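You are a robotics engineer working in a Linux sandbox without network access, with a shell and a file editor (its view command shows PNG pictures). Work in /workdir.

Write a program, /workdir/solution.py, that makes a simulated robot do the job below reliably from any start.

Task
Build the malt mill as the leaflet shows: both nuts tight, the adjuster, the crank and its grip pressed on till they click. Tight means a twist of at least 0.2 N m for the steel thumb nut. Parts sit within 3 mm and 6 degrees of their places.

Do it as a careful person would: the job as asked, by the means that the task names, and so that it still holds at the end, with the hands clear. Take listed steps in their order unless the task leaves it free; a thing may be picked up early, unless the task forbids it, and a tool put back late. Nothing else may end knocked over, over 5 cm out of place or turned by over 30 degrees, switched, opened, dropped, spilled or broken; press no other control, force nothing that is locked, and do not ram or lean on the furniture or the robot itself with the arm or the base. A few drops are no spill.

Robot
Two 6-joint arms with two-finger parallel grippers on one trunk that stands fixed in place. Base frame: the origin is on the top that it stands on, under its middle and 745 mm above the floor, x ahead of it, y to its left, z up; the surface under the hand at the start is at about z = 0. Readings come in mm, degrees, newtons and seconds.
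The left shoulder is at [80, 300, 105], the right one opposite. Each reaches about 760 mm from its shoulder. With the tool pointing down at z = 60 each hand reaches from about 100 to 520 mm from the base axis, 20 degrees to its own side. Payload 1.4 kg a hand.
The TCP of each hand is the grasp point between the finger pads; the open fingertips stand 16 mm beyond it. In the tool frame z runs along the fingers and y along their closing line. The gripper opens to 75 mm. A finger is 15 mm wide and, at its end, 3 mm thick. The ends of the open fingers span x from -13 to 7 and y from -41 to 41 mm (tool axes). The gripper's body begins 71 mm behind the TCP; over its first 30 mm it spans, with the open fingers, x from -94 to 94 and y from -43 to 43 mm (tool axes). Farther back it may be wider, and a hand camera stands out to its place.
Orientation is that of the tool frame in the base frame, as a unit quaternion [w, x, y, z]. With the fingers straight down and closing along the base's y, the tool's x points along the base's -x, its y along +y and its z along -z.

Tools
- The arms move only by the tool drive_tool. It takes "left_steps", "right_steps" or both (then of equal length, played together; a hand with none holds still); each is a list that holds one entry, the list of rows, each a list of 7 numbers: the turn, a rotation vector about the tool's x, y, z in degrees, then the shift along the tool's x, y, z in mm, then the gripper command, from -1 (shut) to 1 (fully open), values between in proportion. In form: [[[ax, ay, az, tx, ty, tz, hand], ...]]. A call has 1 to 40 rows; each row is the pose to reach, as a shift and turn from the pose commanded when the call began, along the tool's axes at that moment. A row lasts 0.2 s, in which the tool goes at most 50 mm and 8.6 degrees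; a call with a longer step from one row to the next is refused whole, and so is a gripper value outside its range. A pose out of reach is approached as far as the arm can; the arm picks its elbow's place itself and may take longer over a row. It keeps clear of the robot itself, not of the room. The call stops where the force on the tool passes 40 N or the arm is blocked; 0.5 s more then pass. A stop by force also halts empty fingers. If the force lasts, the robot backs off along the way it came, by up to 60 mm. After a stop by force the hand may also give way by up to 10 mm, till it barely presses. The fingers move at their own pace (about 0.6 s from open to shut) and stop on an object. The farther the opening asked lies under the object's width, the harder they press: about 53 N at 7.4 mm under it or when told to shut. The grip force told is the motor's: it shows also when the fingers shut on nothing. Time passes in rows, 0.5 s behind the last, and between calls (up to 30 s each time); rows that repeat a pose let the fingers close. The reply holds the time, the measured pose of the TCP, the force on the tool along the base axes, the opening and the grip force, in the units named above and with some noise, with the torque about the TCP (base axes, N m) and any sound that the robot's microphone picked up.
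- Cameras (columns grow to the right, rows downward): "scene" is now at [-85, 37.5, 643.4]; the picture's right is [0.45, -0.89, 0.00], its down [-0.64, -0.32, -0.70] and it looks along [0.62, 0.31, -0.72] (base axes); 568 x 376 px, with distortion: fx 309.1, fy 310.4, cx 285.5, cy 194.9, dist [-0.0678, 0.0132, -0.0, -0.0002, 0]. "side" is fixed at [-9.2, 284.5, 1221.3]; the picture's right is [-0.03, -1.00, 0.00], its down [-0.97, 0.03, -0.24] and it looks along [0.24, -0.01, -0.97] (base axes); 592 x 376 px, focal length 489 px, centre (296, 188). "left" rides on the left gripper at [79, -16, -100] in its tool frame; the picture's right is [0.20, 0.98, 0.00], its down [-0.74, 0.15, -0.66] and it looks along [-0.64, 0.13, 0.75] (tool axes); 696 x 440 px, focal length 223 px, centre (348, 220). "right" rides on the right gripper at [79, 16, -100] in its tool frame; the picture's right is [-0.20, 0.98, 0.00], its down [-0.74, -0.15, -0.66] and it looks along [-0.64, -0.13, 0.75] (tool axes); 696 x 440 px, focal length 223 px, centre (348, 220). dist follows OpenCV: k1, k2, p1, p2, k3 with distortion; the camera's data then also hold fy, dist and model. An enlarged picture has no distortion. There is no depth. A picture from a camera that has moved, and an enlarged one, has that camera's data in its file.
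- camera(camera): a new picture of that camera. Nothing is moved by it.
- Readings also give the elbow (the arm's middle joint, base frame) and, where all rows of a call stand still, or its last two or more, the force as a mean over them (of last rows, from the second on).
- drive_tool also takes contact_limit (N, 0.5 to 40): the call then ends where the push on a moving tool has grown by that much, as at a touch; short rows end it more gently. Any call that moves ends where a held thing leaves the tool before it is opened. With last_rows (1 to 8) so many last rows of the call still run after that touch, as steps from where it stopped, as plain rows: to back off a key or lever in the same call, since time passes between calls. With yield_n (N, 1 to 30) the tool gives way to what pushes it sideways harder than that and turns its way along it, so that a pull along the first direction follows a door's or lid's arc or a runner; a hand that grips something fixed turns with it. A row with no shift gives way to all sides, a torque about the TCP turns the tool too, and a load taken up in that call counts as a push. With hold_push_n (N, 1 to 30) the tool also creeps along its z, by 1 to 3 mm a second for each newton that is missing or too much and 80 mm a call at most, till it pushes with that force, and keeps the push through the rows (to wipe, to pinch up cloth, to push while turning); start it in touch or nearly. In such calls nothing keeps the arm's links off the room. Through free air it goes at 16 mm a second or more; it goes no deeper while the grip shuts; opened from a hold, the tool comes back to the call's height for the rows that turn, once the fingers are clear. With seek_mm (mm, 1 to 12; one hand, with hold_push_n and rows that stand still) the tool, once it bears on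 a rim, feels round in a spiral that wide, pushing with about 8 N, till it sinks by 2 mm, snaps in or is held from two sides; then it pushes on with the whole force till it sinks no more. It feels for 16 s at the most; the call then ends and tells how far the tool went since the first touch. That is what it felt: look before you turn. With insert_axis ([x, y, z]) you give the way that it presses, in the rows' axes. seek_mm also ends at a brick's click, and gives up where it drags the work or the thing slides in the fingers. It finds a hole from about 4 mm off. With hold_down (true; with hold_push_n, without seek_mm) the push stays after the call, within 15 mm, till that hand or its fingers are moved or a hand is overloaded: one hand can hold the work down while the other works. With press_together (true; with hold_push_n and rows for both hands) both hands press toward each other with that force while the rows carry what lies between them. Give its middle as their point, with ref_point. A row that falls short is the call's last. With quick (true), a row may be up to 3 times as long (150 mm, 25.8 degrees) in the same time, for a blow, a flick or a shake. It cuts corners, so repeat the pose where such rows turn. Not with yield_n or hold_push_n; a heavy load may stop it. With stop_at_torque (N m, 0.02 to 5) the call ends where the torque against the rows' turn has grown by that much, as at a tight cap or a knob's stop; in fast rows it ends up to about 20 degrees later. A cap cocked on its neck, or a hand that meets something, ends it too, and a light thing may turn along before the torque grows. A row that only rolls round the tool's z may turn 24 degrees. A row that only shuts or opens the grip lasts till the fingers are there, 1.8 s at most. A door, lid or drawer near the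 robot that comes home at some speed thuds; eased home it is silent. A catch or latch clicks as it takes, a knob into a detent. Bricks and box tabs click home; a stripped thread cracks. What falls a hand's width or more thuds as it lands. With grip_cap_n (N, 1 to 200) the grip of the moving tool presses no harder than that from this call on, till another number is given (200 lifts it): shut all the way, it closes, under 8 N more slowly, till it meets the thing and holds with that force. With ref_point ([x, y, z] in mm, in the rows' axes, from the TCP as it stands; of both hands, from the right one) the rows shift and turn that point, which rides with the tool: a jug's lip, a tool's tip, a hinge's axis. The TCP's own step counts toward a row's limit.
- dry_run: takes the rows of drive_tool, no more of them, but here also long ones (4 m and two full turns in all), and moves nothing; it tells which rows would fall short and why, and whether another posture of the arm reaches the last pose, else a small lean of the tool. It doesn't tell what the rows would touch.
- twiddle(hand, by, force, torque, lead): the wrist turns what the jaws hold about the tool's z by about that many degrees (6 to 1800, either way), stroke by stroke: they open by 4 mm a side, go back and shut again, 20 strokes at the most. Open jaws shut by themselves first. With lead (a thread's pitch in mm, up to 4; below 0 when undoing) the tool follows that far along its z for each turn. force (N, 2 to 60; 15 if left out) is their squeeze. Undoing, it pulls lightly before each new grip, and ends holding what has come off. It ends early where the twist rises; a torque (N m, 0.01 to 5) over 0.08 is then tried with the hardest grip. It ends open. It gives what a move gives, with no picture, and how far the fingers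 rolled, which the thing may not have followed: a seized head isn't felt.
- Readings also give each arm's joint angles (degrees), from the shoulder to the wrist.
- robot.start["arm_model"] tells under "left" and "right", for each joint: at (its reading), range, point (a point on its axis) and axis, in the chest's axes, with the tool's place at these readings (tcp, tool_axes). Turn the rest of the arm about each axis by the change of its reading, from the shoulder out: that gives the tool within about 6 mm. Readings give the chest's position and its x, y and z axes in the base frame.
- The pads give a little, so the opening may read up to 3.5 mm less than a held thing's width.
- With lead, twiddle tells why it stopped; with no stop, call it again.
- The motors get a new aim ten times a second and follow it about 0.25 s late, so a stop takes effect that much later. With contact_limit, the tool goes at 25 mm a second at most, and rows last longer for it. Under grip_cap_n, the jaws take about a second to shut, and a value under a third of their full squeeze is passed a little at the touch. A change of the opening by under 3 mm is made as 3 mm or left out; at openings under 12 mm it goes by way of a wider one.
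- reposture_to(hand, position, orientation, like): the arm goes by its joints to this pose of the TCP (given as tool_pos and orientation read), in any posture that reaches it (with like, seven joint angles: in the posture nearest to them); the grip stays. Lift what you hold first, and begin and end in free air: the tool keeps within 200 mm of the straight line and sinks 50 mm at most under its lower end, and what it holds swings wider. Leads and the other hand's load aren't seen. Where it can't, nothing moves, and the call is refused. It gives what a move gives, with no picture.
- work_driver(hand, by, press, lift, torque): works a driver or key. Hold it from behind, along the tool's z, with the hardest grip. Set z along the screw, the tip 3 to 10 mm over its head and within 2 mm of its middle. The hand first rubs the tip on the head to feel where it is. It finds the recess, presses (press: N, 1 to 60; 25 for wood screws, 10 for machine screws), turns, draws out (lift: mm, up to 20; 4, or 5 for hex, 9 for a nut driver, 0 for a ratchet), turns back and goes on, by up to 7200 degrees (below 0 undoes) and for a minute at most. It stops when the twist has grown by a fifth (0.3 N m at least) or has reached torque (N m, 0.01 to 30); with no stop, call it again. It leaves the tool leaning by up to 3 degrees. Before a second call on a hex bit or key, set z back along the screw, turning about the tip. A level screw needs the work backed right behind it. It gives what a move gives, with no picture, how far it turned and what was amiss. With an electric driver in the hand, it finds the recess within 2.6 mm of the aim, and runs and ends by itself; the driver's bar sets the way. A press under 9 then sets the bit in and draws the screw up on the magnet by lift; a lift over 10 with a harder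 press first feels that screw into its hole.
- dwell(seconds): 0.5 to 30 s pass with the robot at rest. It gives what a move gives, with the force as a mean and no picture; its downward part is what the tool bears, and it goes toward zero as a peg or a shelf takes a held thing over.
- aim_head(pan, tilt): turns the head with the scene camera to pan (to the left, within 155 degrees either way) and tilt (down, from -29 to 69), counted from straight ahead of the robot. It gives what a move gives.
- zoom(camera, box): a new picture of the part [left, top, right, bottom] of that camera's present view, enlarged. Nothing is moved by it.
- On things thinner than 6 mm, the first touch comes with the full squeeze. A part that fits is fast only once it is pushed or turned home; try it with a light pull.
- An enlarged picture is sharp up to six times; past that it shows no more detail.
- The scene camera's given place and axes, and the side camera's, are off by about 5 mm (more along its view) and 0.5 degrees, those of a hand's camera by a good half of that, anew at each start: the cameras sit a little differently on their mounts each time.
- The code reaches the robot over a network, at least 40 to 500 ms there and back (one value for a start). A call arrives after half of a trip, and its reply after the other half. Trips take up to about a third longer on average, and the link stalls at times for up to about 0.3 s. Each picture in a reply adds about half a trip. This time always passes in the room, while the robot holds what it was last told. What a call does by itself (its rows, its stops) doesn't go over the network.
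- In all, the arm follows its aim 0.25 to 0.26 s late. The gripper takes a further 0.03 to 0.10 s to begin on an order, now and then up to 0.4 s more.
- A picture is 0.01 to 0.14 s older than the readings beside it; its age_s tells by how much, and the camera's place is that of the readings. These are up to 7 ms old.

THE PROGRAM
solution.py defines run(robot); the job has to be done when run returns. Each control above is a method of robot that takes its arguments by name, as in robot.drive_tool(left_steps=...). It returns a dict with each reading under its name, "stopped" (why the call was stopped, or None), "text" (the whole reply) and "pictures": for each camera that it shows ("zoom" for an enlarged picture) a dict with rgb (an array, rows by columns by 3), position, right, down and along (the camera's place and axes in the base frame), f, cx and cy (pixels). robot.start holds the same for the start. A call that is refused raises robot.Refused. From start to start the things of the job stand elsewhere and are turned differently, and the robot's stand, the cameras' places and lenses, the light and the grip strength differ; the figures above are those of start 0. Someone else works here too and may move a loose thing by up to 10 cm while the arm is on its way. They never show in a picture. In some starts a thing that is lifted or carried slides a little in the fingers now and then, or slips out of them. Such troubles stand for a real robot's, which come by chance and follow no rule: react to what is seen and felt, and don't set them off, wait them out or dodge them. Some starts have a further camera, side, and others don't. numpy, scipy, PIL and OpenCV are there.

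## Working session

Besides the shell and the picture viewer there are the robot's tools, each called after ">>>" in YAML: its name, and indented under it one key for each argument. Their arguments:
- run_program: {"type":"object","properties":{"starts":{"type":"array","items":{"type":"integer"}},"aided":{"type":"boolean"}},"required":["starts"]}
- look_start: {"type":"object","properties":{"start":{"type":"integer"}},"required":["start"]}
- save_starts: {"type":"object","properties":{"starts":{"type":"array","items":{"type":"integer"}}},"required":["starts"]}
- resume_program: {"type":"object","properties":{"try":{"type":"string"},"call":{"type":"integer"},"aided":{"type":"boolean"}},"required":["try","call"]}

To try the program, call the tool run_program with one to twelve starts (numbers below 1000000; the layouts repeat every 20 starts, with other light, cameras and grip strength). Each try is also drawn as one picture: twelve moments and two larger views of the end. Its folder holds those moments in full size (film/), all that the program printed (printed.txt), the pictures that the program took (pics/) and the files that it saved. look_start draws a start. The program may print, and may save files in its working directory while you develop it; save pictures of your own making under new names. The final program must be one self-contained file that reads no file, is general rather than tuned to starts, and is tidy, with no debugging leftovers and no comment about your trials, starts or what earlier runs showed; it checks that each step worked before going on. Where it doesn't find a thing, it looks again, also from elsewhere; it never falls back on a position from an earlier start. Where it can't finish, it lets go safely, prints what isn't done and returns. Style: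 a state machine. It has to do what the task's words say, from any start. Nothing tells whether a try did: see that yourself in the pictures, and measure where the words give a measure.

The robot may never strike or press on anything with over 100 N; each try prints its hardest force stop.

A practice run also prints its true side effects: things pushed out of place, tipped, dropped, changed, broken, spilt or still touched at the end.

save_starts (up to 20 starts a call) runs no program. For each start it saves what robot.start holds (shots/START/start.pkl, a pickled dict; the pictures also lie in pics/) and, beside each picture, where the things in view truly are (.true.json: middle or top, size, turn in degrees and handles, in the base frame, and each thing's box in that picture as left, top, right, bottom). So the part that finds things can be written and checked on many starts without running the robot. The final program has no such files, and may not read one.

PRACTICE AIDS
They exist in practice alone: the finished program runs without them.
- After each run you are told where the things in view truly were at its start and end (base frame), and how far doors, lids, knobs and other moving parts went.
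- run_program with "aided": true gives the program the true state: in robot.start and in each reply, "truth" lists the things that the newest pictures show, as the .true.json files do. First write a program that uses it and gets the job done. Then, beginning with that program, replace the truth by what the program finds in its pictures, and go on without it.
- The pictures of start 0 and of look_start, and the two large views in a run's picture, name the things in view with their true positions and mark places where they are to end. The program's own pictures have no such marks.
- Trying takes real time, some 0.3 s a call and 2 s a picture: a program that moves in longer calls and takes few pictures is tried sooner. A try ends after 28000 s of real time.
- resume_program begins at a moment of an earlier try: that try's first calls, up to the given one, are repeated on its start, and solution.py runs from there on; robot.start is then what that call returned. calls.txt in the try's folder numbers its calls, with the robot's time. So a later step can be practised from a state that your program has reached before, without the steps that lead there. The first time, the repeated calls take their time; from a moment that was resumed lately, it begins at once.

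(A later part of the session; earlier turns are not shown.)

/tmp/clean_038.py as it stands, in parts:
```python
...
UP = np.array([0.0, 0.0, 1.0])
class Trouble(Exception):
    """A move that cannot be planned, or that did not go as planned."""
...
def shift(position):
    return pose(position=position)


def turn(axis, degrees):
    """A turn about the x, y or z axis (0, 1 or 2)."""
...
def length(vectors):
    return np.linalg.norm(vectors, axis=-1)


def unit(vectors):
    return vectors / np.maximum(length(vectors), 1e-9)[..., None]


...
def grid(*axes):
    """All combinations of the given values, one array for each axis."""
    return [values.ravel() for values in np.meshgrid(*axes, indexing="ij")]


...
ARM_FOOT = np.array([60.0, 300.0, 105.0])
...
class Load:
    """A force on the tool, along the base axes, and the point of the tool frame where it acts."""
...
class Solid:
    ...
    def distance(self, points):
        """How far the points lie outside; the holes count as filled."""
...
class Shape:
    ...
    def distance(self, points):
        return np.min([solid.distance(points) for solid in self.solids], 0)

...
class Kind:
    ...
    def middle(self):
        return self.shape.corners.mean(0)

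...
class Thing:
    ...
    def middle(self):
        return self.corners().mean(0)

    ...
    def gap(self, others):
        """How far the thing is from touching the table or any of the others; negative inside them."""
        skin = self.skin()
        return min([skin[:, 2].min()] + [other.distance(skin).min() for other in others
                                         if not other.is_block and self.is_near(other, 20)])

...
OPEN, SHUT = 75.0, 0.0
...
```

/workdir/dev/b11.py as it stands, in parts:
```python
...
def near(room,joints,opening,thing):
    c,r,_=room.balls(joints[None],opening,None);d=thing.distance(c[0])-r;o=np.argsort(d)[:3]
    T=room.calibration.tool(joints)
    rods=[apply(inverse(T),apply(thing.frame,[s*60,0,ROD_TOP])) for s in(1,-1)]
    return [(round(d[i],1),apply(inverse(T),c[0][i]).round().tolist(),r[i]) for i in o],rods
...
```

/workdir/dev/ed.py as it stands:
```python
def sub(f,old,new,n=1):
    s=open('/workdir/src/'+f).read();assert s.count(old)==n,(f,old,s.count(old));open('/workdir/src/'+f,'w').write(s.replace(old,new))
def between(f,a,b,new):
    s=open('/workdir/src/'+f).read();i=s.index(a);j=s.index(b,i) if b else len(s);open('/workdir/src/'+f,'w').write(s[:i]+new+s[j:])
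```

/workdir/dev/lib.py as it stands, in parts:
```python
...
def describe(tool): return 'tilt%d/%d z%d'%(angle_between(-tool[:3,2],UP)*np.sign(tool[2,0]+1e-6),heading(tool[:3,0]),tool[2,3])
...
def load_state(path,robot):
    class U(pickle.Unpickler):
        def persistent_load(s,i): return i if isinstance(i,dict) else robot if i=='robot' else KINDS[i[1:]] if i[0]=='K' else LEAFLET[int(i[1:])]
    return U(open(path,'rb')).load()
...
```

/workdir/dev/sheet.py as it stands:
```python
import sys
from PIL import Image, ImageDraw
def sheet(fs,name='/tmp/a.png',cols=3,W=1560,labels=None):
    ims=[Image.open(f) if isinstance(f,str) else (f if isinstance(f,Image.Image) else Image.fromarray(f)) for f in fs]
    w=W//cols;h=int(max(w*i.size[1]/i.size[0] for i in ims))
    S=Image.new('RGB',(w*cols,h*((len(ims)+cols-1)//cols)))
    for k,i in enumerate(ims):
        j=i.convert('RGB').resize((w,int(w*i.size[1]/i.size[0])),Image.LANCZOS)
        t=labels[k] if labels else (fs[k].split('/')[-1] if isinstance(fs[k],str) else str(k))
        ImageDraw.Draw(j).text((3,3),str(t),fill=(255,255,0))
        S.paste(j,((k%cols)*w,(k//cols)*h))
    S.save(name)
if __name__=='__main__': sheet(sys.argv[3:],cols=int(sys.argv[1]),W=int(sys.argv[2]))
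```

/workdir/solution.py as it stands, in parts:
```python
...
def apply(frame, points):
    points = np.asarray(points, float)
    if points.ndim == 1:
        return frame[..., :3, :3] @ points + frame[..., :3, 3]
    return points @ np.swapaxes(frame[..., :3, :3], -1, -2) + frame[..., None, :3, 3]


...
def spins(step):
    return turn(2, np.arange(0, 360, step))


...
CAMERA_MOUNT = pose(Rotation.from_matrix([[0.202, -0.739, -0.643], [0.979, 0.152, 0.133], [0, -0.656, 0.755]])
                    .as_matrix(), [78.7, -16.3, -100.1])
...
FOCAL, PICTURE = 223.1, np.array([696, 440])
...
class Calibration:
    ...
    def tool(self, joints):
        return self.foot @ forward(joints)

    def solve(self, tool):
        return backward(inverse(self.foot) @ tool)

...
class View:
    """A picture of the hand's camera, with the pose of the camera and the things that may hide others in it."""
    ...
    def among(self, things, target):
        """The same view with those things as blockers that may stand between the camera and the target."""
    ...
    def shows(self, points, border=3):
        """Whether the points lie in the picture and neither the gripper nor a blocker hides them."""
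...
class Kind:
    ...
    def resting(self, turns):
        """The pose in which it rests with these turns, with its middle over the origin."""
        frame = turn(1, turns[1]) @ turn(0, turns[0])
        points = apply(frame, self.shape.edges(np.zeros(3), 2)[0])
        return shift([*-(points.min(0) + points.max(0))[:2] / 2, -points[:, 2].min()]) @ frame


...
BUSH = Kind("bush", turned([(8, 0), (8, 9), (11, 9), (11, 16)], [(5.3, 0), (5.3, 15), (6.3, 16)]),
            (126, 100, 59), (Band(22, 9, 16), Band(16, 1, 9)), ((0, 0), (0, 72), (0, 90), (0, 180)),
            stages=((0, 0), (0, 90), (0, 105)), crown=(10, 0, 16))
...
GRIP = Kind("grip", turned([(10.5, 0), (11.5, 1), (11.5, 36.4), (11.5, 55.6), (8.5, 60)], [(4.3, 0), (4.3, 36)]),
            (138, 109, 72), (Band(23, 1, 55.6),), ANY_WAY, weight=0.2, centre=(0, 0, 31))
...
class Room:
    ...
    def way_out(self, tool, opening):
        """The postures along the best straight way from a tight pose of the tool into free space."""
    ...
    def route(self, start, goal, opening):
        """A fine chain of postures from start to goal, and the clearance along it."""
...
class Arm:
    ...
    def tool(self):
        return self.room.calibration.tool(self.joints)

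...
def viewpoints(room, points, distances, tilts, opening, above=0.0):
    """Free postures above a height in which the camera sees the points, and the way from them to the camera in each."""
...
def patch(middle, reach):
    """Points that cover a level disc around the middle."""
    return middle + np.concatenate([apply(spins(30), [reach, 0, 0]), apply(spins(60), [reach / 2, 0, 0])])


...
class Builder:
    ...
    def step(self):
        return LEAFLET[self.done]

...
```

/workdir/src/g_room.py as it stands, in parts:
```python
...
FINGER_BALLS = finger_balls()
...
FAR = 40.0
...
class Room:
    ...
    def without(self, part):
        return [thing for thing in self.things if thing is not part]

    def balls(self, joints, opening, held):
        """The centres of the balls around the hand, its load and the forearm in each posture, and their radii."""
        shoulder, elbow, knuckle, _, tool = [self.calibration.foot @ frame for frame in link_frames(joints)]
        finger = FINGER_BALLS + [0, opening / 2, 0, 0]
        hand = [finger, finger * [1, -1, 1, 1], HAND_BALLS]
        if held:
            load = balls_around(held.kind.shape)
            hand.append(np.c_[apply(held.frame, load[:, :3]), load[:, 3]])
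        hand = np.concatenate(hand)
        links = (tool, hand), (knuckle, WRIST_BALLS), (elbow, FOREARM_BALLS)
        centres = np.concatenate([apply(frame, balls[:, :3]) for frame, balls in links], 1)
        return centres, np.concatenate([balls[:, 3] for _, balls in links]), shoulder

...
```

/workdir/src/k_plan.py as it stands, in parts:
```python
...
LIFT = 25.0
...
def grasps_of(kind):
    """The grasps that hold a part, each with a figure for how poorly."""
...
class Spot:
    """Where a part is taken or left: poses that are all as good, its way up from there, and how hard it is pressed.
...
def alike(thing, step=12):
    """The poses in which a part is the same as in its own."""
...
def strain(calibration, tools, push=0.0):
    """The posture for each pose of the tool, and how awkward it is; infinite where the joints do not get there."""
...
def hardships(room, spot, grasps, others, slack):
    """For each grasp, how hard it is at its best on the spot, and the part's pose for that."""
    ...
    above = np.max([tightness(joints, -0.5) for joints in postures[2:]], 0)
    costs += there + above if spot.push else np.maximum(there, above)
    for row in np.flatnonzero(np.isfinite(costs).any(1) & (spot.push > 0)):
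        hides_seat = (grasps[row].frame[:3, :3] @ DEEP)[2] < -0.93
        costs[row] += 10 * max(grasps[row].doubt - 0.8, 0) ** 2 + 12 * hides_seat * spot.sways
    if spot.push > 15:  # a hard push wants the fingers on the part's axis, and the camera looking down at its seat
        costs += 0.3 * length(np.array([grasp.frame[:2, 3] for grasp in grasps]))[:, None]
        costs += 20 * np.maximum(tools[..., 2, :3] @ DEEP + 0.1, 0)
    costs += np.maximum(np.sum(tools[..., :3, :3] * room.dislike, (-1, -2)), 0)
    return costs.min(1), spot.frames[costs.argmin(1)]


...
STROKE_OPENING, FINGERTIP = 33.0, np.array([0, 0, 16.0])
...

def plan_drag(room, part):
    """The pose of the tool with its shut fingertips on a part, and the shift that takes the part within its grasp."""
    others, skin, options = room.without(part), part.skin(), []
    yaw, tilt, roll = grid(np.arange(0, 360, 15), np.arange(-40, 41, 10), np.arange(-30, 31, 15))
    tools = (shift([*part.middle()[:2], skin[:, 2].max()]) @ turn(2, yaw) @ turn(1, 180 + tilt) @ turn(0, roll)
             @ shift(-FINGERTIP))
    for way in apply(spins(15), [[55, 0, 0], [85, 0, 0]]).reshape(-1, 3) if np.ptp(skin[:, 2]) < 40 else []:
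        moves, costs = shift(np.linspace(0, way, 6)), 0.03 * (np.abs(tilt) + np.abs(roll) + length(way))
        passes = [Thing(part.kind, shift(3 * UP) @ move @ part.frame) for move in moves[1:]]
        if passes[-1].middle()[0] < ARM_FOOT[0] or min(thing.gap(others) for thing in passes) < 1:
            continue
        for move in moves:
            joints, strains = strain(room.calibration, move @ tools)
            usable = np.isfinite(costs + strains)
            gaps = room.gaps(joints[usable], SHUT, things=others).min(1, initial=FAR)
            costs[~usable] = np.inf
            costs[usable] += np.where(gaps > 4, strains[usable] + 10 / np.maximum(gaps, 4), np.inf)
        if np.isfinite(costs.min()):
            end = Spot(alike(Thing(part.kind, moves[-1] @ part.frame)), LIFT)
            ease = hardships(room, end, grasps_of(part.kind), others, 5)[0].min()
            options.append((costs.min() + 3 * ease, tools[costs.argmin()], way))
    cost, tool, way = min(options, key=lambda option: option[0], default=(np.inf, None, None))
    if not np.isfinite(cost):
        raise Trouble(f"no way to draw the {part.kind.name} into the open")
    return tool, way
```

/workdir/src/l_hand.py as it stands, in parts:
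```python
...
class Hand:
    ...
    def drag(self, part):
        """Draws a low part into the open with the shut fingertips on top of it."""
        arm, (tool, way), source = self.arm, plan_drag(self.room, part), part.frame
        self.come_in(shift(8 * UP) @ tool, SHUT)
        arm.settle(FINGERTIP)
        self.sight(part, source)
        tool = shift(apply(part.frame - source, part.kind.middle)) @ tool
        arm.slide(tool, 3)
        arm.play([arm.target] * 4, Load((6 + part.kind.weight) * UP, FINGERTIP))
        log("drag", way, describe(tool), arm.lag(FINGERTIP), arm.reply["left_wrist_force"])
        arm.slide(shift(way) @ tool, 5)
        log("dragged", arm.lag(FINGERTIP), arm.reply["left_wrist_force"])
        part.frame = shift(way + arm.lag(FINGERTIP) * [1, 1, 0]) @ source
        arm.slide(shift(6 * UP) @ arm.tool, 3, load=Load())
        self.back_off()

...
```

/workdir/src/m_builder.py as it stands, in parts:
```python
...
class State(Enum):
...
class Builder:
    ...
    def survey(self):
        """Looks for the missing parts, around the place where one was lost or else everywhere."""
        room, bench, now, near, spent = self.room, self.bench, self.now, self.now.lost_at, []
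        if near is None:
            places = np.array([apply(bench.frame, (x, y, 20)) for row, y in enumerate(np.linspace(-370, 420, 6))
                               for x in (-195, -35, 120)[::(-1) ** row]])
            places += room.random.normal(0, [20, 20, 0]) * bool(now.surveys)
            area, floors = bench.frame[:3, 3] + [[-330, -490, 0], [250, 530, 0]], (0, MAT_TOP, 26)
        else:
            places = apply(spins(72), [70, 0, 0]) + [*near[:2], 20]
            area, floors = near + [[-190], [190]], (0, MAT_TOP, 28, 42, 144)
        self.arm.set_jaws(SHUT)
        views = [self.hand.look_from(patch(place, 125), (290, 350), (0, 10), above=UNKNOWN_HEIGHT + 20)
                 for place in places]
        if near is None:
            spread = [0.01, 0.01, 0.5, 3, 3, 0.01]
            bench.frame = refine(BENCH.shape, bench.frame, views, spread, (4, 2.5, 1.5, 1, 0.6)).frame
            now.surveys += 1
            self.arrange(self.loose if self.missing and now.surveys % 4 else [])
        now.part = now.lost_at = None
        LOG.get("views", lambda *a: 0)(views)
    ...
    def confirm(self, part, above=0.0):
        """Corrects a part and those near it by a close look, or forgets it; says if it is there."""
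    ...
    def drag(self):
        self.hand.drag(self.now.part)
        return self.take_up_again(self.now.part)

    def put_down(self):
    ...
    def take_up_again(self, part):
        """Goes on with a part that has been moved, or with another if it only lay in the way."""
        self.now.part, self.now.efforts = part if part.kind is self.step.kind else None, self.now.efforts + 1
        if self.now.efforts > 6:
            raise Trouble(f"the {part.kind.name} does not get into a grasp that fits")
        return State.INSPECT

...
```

```bash
cd /workdir/dev; sed -n 1194,1257p ../solution.py; cat > v4.py <<'E'
from lib import *
b=load_state('../runs/036_start512/states/821.pkl',None);room=b.room;print(b.now.lost_at)
def count(place):
    points=patch(place,125);out=[]
    for leeway in (0,15,45):
        out.append(len(viewpoints(room,points,(290,350+3*leeway),(0,min(10+leeway,80)),0,190)[0]))
    return out
for p in apply(spins(72),[70,0,0])+[*b.now.lost_at[:2],20]: print(p,count(p))
for x in (20,45,70,100,130):
    print(x,[count(np.array([x,y,20.]))[-1] for y in range(120,500,40)])
E
python v4.py
```

```text
# ---------------------------------------------------------------- taking pictures

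def take_view(arm, points):
    """An enlarged picture of the hand's camera that takes in the points, taken when the arm has come to rest."""
    calibration = arm.room.calibration
    local = apply(inverse(arm.tool @ calibration.mount), points)
    pixels = np.clip(local[:, :2] / np.maximum(local[:, 2:], 20) * FOCAL + PICTURE / 2, 0, PICTURE)
    half = PICTURE / 2 * np.clip((np.ptp(pixels, axis=0) / PICTURE).max(), 1 / 6, 1)
    middle = np.clip((pixels.min(0) + pixels.max(0)) / 2, half, PICTURE - half)
    box = np.round(np.r_[middle - half, middle + half]).astype(int).tolist()
    for attempt in range(3):
        if attempt:
            arm.move("dwell", seconds=0.5)
        picture = arm.call("zoom", camera="left", box=box)["pictures"]["zoom"]
        axes = Rotation.from_matrix(np.c_[picture["right"], picture["down"], picture["along"]]).as_matrix()
        tool = pose(axes @ CAMERA_MOUNT[:3, :3].T, arm.reply["left_tool_pos"])
        if length(offset_from(tool, read_tool(arm.reply))) < 0.3:
            break
    arm.reading = backward(tool)
    return View(picture, arm.stance, arm.width).place(calibration)


def share_in_view(calibration, tools, points, opening):
    """The share of the points that the camera has in its picture, past the gripper, in each pose of the tool."""
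    in_tool = apply(inverse(tools), points)
    local = apply(inverse(calibration.mount), in_tool)
    inside = np.all(np.abs(local[..., :2]) * FOCAL < local[..., 2:] * (PICTURE / 2 - 6), -1)
    hidden = gripper_hides(in_tool.reshape(-1, 3), calibration.mount[:3, 3], opening).reshape(inside.shape)
    return (inside & ~hidden).mean(1)


def viewpoints(room, points, distances, tilts, opening, above=0.0):
    """Free postures above a height in which the camera sees the points, and the way from them to the camera in each."""
    def draw(low, high):
        return room.random.uniform(low, high, 8000)

    sight = (shift(points.mean(0)) @ turn(2, draw(0, 360)) @ turn(1, draw(*tilts))
             @ shift(np.outer(draw(*distances), UP)) @ turn(0, 180) @ turn(2, draw(0, 360)))
    tools = sight @ turn(0, draw(-32, 15)) @ turn(1, draw(-42, 42)) @ inverse(room.calibration.mount)
    joints = room.calibration.solve(tools)
    usable = np.flatnonzero(joint_room(joints) > 7)
    if len(usable):
        seen = share_in_view(room.calibration, tools[usable], points, opening)
        usable = usable[seen >= min(np.quantile(seen, 0.7), 0.95)][:300]
        centres, radii, _ = room.balls(joints[usable], opening, room.held)
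        usable = usable[(room.clearance(joints[usable], opening) > 15) & ((centres[..., 2] - radii).min(1) > above)]
    return joints[usable], -sight[usable, :3, 2]


def patch(middle, reach):
    """Points that cover a level disc around the middle."""
    return middle + np.concatenate([apply(spins(30), [reach, 0, 0]), apply(spins(60), [reach / 2, 0, 0])])


def effort(joints, start):
    """How far the hand has to go from the start to each posture."""
    return length(landmarks(joints) - landmarks(start)).max(-1) + 0.5 * np.abs(joints - start).max(-1)


def around(point, reach):
    """The corners of a cube around the point."""
    return point + reach * np.stack(grid(*[(-1, 1)] * 3), 1)


[100.95 432.09  11.36]
[170.95 432.09  20.  ] [184, 80, 42]
[122.58 498.66  20.  ] [139, 96, 30]
[ 44.31 473.23  20.  ] [54, 38, 22]
[ 44.31 390.94  20.  ] [1, 5, 3]
[122.58 365.51  20.  ] [2, 11, 10]
20 [8, 4, 2, 0, 1, 1, 1, 3, 6, 17]
45 [16, 9, 4, 1, 0, 0, 1, 4, 8, 23]
70 [20, 13, 4, 1, 0, 0, 2, 6, 7, 18]
100 [28, 21, 4, 5, 4, 6, 5, 8, 14, 23]
130 [38, 27, 12, 6, 4, 1, 9, 12, 16, 34]
```

```bash
cd /workdir; grep -n "grip" runs/036_start512/log.txt | cut -c1-170 | head; cat > /tmp/e.py <<'E'
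from ed import *
between('k_plan.py','def plan_drag(',None,'''def plan_drag(room, part):
    """How the shut fingertips take a part within the hand's grasp: the tool's first pose, its way, and its push down.

    They sweep a small part along from behind if they get there, as it would tip over; else they press on its top.
    """
    others, skin, options = room.without(part), part.skin(), []
    behind, yaw, tilt, roll = grid((0, 21, 26, 31) if part.kind.is_small else [0], np.arange(0, 360, 15),
                                   np.arange(-40, 41, 10), np.arange(-30, 31, 15))
    heights = np.where(behind, skin[:, 2].min() + 7, skin[:, 2].max())
    centred = (shift(np.outer(heights, UP) + [*part.middle()[:2], 0]) @ turn(2, yaw) @ turn(1, 180 + tilt)
               @ turn(0, roll) @ shift(-FINGERTIP))
    fingers = np.r_[FINGER_BALLS, FINGER_BALLS * [1, -1, 1, 1]]
    for way in apply(spins(15), [[60, 0, 0], [95, 0, 0]]).reshape(-1, 3) if np.ptp(skin[:, 2]) < 40 else []:
        tools, moves = shift(-np.outer(behind, unit(way))) @ centred, shift(np.linspace(0, way, 6))
        passes = [Thing(part.kind, shift(3 * UP) @ move @ part.frame) for move in moves[1:]]
        if passes[-1].middle()[0] < ARM_FOOT[0] or min(thing.gap(others) for thing in passes) < 1:
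            continue
        clear = np.all(part.distance(apply(tools, fingers[:, :3])) > fingers[:, 3] + 2, 1)
        costs = np.where(behind, np.where(clear, 0.1 * behind, np.inf), 20) + room.aversion(tools)
        costs += 0.03 * (np.abs(tilt) + np.abs(roll) + length(way))
        for move in moves:
            joints, strains = strain(room.calibration, move @ tools)
            usable = np.isfinite(costs + strains)
            gaps = room.gaps(joints[usable], SHUT, things=others).min(1, initial=FAR)
            costs[~usable] = np.inf
            costs[usable] += np.where(gaps > 2.5, strains[usable] + 10 / np.maximum(gaps, 2.5), np.inf)
        if np.isfinite(costs.min()):
            end, best = Spot(alike(Thing(part.kind, moves[-1] @ part.frame)), LIFT), costs.argmin()
            ease = hardships(room, end, grasps_of(part.kind), others, 5)[0].min()
            options.append((costs[best] + 3 * ease, tools[best], way, 0 if behind[best] else 6 + part.kind.weight))
    cost, *drag = min(options, key=lambda option: option[0], default=[np.inf])
    if not np.isfinite(cost):
        raise Trouble(f"no way to draw the {part.kind.name} into the open")
    return drag


''')
sub('k_plan.py','''    costs += np.maximum(np.sum(tools[..., :3, :3] * room.dislike, (-1, -2)), 0)
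''','''    costs += room.aversion(tools)
''')
sub('g_room.py','''    def balls(self, joints''','''    def aversion(self, tools):
        return np.maximum(np.sum(tools[..., :3, :3] * self.dislike, (-1, -2)), 0)

    def balls(self, joints''')
sub('l_hand.py','''"""Draws a low part into the open with the shut fingertips on top of it."""
        arm, (tool, way), source''','''"""Draws a low part into the open with the shut fingertips."""
        arm, (tool, way, push), source''')
sub('l_hand.py','Load((6 + part.kind.weight) * UP, FINGERTIP)','Load(push * UP, FINGERTIP)')
sub('l_hand.py','log("drag", way,','log("drag", way, push, apply(tool, FINGERTIP) - part.middle(), part.middle(),')
sub('m_builder.py','''        self.hand.drag(self.now.part)
        return self.take_up_again(self.now.part)
''','''        """Draws a part that cannot be grasped into the open, and looks how far it has come along."""
        part, source = self.now.part, self.now.part.middle()
        self.hand.drag(part)
        state = self.take_up_again(part)
        if self.confirm(part):
            return state
        self.now.lost_at = (source + part.middle()) / 2
        return State.SURVEY
''')
sub('m_builder.py','''            places = apply(spins(72), [70, 0, 0]) + [*near[:2], 20]
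''','''            places = apply(spins(72), [70, 0, 0]) + [*near[:2], 20]
            outward = (places - ARM_FOOT) * [1, 1, 0]  # the hand cannot look down right beside the arm's foot
            places += unit(outward) * np.maximum(130 - length(outward), 0)[:, None]
''')
E
tail -c 300 src/k_plan.py | cat -A | tail -8; head -3 src/l_hand.py; cd dev; PYTHONPATH=. python /tmp/e.py; cd ..; ./build /tmp/new.py; diff /tmp/clean_038.py /tmp/new.py
```

```text
3:found [('tube', np.float64(1.15), [402.0, 147.0, 59.0]), ('ring', np.float64(1.14), [182.0, 572.0, 17.0]), ('ring', np.float64(1.13), [261.0, 727.0, 4.0]), ('nut', np.f
13:study grip grip 0.83 [ 0. -1.3 -0.1 1.1 1.  1.2] #11 #12 @96
393:found [('nut', np.float64(1.11), [239.0, 80.0, 21.0]), ('bush', np.float64(1.07), [238.0, 579.0, 19.0]), ('nut', np.float64(1.05), [252.0, 30.0, 22.0]), ('crank', np.
398:study grip grip 0.74 [ 1.5 -2.5 -0.4 1.5 -0.7 1.8] #205 #206 @664
400:near grip 0.80 [-5. -3.7 -0.1 -0.8 0.4 -2. ] @669
824:study grip grip 0.87 [ 1.6 -7.8 0.6 -1.4 1.1 3.4] #415 #416 @1457
826:PLAN 15 grip 36.18 23 33 tilt-29/80 z23 tilt-19/-29 z36 False (0, 0) @1457
827:sight grip 0.59 0.59 [ 0.1 -0. -0.  0.3 -0.7 -0.2] #417 @1459
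828:sight grip 0.57 0.58 [ 0. -0.  0.1 0.7 -0.8 -0.1] #418 @1462
829:sight grip 0.59 0.59 [ 0.1 -0. -0.  0.1 -1.1 0.1] #419 @1464
         options.append((costs.min() + 3 * ease, tools[costs.argmin()], way))$
    cost, tool, way = min(options, key=lambda option: option[0], default=(np.inf, None, None))$
    if not np.isfinite(cost):$
        raise Trouble(f"no way to draw the {part.kind.name} into the open")$
    return tool, way$


# ---------------------------------------------------------------- looking closely
2755 lines; over 120: 0 ; leftovers: []
931a932,934
>     def aversion(self, tools):
>         return np.maximum(np.sum(tools[..., :3, :3] * self.dislike, (-1, -2)), 0)
> 
1688c1691
<     costs += np.maximum(np.sum(tools[..., :3, :3] * room.dislike, (-1, -2)), 0)
---
>     costs += room.aversion(tools)
1811c1814,1817
<     """The pose of the tool with its shut fingertips on a part, and the shift that takes the part within its grasp."""
---
>     """How the shut fingertips take a part within the hand's grasp: the tool's first pose, its way, and its push down.
> 
>     They sweep a small part along from behind if they get there, as it would tip over; else they press on its top.
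>     """
1813,1817c1819,1826
<     yaw, tilt, roll = grid(np.arange(0, 360, 15), np.arange(-40, 41, 10), np.arange(-30, 31, 15))
<     tools = (shift([*part.middle()[:2], skin[:, 2].max()]) @ turn(2, yaw) @ turn(1, 180 + tilt) @ turn(0, roll)
<              @ shift(-FINGERTIP))
<     for way in apply(spins(15), [[55, 0, 0], [85, 0, 0]]).reshape(-1, 3) if np.ptp(skin[:, 2]) < 40 else []:
<         moves, costs = shift(np.linspace(0, way, 6)), 0.03 * (np.abs(tilt) + np.abs(roll) + length(way))
---
>     behind, yaw, tilt, roll = grid((0, 21, 26, 31) if part.kind.is_small else [0], np.arange(0, 360, 15),
>                                    np.arange(-40, 41, 10), np.arange(-30, 31, 15))
>     heights = np.where(behind, skin[:, 2].min() + 7, skin[:, 2].max())
>     centred = (shift(np.outer(heights, UP) + [*part.middle()[:2], 0]) @ turn(2, yaw) @ turn(1, 180 + tilt)
>                @ turn(0, roll) @ shift(-FINGERTIP))
>     fingers = np.r_[FINGER_BALLS, FINGER_BALLS * [1, -1, 1, 1]]
>     for way in apply(spins(15), [[60, 0, 0], [95, 0, 0]]).reshape(-1, 3) if np.ptp(skin[:, 2]) < 40 else []:
>         tools, moves = shift(-np.outer(behind, unit(way))) @ centred, shift(np.linspace(0, way, 6))
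1820a1830,1832
>         clear = np.all(part.distance(apply(tools, fingers[:, :3])) > fingers[:, 3] + 2, 1)
>         costs = np.where(behind, np.where(clear, 0.1 * behind, np.inf), 20) + room.aversion(tools)
>         costs += 0.03 * (np.abs(tilt) + np.abs(roll) + length(way))
1826c1838
<             costs[usable] += np.where(gaps > 4, strains[usable] + 10 / np.maximum(gaps, 4), np.inf)
---
>             costs[usable] += np.where(gaps > 2.5, strains[usable] + 10 / np.maximum(gaps, 2.5), np.inf)
1828c1840
<             end = Spot(alike(Thing(part.kind, moves[-1] @ part.frame)), LIFT)
---
>             end, best = Spot(alike(Thing(part.kind, moves[-1] @ part.frame)), LIFT), costs.argmin()
1830,1831c1842,1843
<             options.append((costs.min() + 3 * ease, tools[costs.argmin()], way))
<     cost, tool, way = min(options, key=lambda option: option[0], default=(np.inf, None, None))
---
>             options.append((costs[best] + 3 * ease, tools[best], way, 0 if behind[best] else 6 + part.kind.weight))
>     cost, *drag = min(options, key=lambda option: option[0], default=[np.inf])
1834c1846,1848
<     return tool, way
---
>     return drag
> 
> 
2259,2260c2273,2274
<         """Draws a low part into the open with the shut fingertips on top of it."""
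<         arm, (tool, way), source = self.arm, plan_drag(self.room, part), part.frame
---
>         """Draws a low part into the open with the shut fingertips."""
>         arm, (tool, way, push), source = self.arm, plan_drag(self.room, part), part.frame
2266c2280
<         arm.play([arm.target] * 4, Load((6 + part.kind.weight) * UP, FINGERTIP))
---
>         arm.play([arm.target] * 4, Load(push * UP, FINGERTIP))
2490a2505,2506
>             outward = (places - ARM_FOOT) * [1, 1, 0]  # the hand cannot look down right beside the arm's foot
>             places += unit(outward) * np.maximum(130 - length(outward), 0)[:, None]
2580,2581c2596,2603
<         self.hand.drag(self.now.part)
<         return self.take_up_again(self.now.part)
---
>         """Draws a part that cannot be grasped into the open, and looks how far it has come along."""
>         part, source = self.now.part, self.now.part.middle()
>         self.hand.drag(part)
>         state = self.take_up_again(part)
>         if self.confirm(part):
>             return state
>         self.now.lost_at = (source + part.middle()) / 2
>         return State.SURVEY
```

```bash
cd /workdir; cmp solution.py /tmp/clean_038.py && echo "solution.py unchanged"; python - <<'E'
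f='/workdir/src/k_plan.py';s=open(f).read();open(f,'w').write(s.rstrip('\n')+'\n')
E
./build /tmp/new.py; cd dev; cat > v5.py <<'E'
from lib import *
import resource
def show(b,part,tag):
    room=b.room;t=time.time()
    try: tool,way,push=plan_drag(room,part)
    except Trouble as e: print(tag,e,'%.0fs'%(time.time()-t));return
    t=time.time()-t
    path=room.way_out(shift(8*UP)@tool,SHUT);g=room.gaps(path,SHUT).min(1)
    try: r=room.route(b.arm.target,path[-1],SHUT)[1].min()
    except Trouble: r=-99
    v=View(dict(rgb=np.zeros((440,696,3),'u1'),f=FOCAL,cx=348,cy=220),None,0);v.tool=shift(8*UP)@tool;v.camera=v.tool@CAMERA_MOUNT
    G=room.gaps(room.calibration.solve(shift(np.linspace(0,way,6))@tool),SHUT,things=room.without(part))
    print(tag,'push',push,'way',way[:2].round(),'tip',(apply(tool,FINGERTIP)-part.middle()).round(),describe(tool),'own',G[:,1].round(1),'things %.1f'%G[:,2:].min(),'in %.1f..%.1f route %.0f'%(g.min(),g[-1],r),'shows %.2f'%v.among(room.things,part).shows(part.skin()).mean(),'%.0fs'%t,resource.getrusage(0).ru_maxrss//1000,flush=True)
if sys.argv[1]=='a':
  for run in ('032_start432','030_start312','036_start512'):
    try:
        st=sorted(int(f[:-4]) for f in os.listdir('../runs/%s/states'%run))
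        b=load_state('../runs/%s/states/%d.pkl'%(run,st[2]),None)
    except Exception as e: print(run,e);continue
    b.room.shyness=0;b.room.dislike=np.zeros((3,3))
    part=min([p for p in b.loose if p.kind is BUSH],key=lambda p:length(p.middle()-ARM_FOOT));show(b,part,run+str(part.middle().round()))
  grip=[p for p in b.loose if p.kind is GRIP][0];show(b,grip,'grip'+str(grip.middle().round()))
else:
  b=load_state('../runs/036_start512/states/801.pkl',None);part=b.now.part;b.room.dislike=np.zeros((3,3))
  for name,turns,x,y in (('stand',(0,0),113,335),('flipped',(0,180),119,350),('lie x',(0,90),107,350),('lie y',(90,0),113,365),('lie y',(90,0),107,385)):
    part.frame=shift([x,y,0])@BUSH.resting(turns);show(b,part,'%s %d %d'%(name,x,y))
E
(python v5.py a > /tmp/v5a.txt 2>&1 &); python v5.py b; sleep 5; cat /tmp/v5a.txt
```

```text
solution.py unchanged
2753 lines; over 120: 0 ; leftovers: []
stand 113 335 push 6.1 way [ 0. 95.] tip [0. 0. 8.] tilt24/-90 z30 own [12.1 14.7 14.7 14.7 19.6 32.2] things 16.0 in 5.6..14.2 route 14 shows 0.53 17s 190
flipped 119 350 push 6.1 way [-25.  92.] tip [0. 0. 8.] tilt17/-90 z31 own [15.8 15.8 10.9  8.8 18.5 33.9] things 12.1 in 6.6..22.5 route 22 shows 0.64 23s 198
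lie x 107 350 push 0 way [ 0. 95.] tip [  0. -26.  -4.] tilt31/180 z20 own [ 3.8  3.8  3.8  3.8  7.2 20.7] things 4.0 in 3.9..5.0 route 5 shows 0.76 14s 198
lie y 113 365 push 0 way [ 0. 60.] tip [  0. -31.  -4.] tilt29/180 z20 own [ 4.6  9.6  9.6  9.6  9.6 10.2] things 7.0 in 5.3..5.3 route 4 shows 0.85 19s 198
lie y 107 385 push 0 way [ 0. 60.] tip [  0. -31.  -4.] tilt17/-105 z22 own [ 7.2  7.2  7.2  7.2  8.8 14.7] things 14.2 in 7.1..15.8 route 16 shows 0.00 17s 198
032_start432[111. 334.   9.] push 6.1 way [ 0. 95.] tip [0. 0. 8.] tilt24/-90 z31 own [10.  12.9 12.9 13.  17.5 30.2] things 17.8 in 5.8..15.5 route 16 shows 0.52 9s 188
030_start312[112. 335.   8.] push 6.1 way [ 0. 60.] tip [0. 0. 8.] tilt24/-105 z30 own [12.9 12.9 12.9 12.9 12.9 13. ] things 13.2 in 5.6..13.9 route 14 shows 0.51 12s 192
036_start512[113. 335.   8.] push 6.1 way [ 0. 60.] tip [0. 0. 8.] tilt24/-90 z30 own [11.6 14.5 14.5 14.5 14.5 14.6] things 16.5 in 5.6..13.8 route 14 shows 0.53 11s 192
grip[68. 67. 11.] push 6.2 way [42. 42.] tip [ 0.  0. 12.] tilt29/120 z37 own [40.  40.  40.  40.  35.5 31.6] things 17.0 in 7.6..33.0 route 12 shows 0.71 10s 192
```

```bash
cd /workdir/dev; cat > /tmp/e.py <<'E'
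from ed import *
sub('k_plan.py','''                                   np.arange(-40, 41, 10), np.arange(-30, 31, 15))
    heights''','''                                   np.arange(-40, 41, 10), np.arange(-40, 41, 10))
    heights''')
E
PYTHONPATH=. python /tmp/e.py; (python v5.py a > /tmp/v5a.txt 2>&1 &); python v5.py b; sleep 5; cat /tmp/v5a.txt
```

```text
stand 113 335 push 6.1 way [ 0. 95.] tip [0. 0. 8.] tilt22/-105 z30 own [12.3 13.3 13.3 13.3 18.6 31.6] things 13.9 in 5.7..15.3 route 15 shows 0.51 28s 255
flipped 119 350 push 6.1 way [-25.  92.] tip [0. 0. 8.] tilt14/-90 z31 own [10.4 15.2 10.6  8.6 18.4 33.9] things 12.4 in 6.7..17.9 route 18 shows 0.62 38s 271
lie x 107 350 push 0 way [ 0. 95.] tip [  0. -26.  -4.] tilt31/180 z20 own [ 3.8  3.8  3.8  3.8  7.2 20.7] things 4.0 in 3.9..5.0 route 5 shows 0.76 24s 271
lie y 113 365 push 0 way [ 0. 60.] tip [  0. -31.  -4.] tilt29/180 z20 own [ 4.6  9.6  9.6  9.6  9.6 10.2] things 7.0 in 5.3..5.3 route 4 shows 0.85 33s 271
lie y 107 385 push 0 way [-16.  58.] tip [  7. -25.  -4.] tilt19/-90 z22 own [11.  12.4  9.3  6.2  6.7 12.9] things 9.0 in 5.9..18.5 route 13 shows 0.00 30s 271
032_start432[111. 334.   9.] push 6.1 way [ 0. 95.] tip [0. 0. 8.] tilt22/-105 z31 own [10.3 11.6 11.6 11.6 16.6 29.7] things 15.7 in 6.0..13.9 route 14 shows 0.50 16s 250
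030_start312[112. 335.   8.] push 0 way [ 0. 60.] tip [  0. -31.  -1.] tilt39/165 z18 own [2.8 9.2 9.2 9.2 9.2 9.2] things 3.4 in 3.6..11.7 route 11 shows 0.96 18s 256
036_start512[113. 335.   8.] push 0 way [ 0. 60.] tip [  0. -31.  -1.] tilt39/165 z19 own [2.8 9.3 9.6 9.6 9.6 9.6] things 4.0 in 3.6..10.9 route 11 shows 0.96 18s 256
grip[68. 67. 11.] push 6.2 way [42. 42.] tip [ 0.  0. 12.] tilt29/120 z37 own [40.  40.  40.  40.  35.5 31.6] things 17.0 in 7.6..33.0 route 26 shows 0.71 13s 256
```

```bash
cd /workdir; cat >> dev/h.py <<'E'
class NearFirst(Builder):
    def inspect(self):
        parts=[p for p in self.loose if p.kind is self.step.kind]
        if self.now.part not in self.loose and parts: self.now.part=min(parts,key=lambda p:length(p.middle()-ARM_FOOT))
        return super().inspect()
E
cd dev; timeout 500 python f1.py 3 2>&1 | tail -c 600; cd ..; CLS=NearFirst ./go 1; cat solution.py
```

```text
 | 13 INSERT 950/5 | 13 SEAT 966/0 | 13 CHECK 983/0 | 13 PRESS 986/0 | 13 CHECK 1006/1 | 13 PRESS 1008/0 | 13 CHECK 1027/1 | 14 INSPECT 1030/0 | 14 GRASP 1039/1 | 14 INSERT 1051/2 | 14 SEAT 1069/0 | 14 CHECK 1078/0 | 14 PRESS 1086/0 | 14 CHECK 1107/0 | 14 PRESS 1115/0 | 14 CHECK 1136/0 | 15 INSPECT 1144/0 | 15 GRASP 1153/0 | 15 PUT_DOWN 1166/28 | 15 INSPECT 1184/1 | 15 GRASP 1192/0 | 15 INSERT 1204/7 | 15 SEAT 1226/0 | 15 CHECK 1244/0 | 15 PRESS 1256/0 | 15 SEAT 1265/3 | 15 CHECK 1284/0 | 15 PRESS 1298/0 | 15 SEAT 1307/3 | 15 CHECK 1325/0 | 16 PARK 1338/0 | The mill is built.
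16 DONE 1345/0 | import sys;sys.path.insert(0,'/workdir/dev')
import h
def run(robot): h.run(robot,until=1,state=None,cls=h.NearFirst)
```

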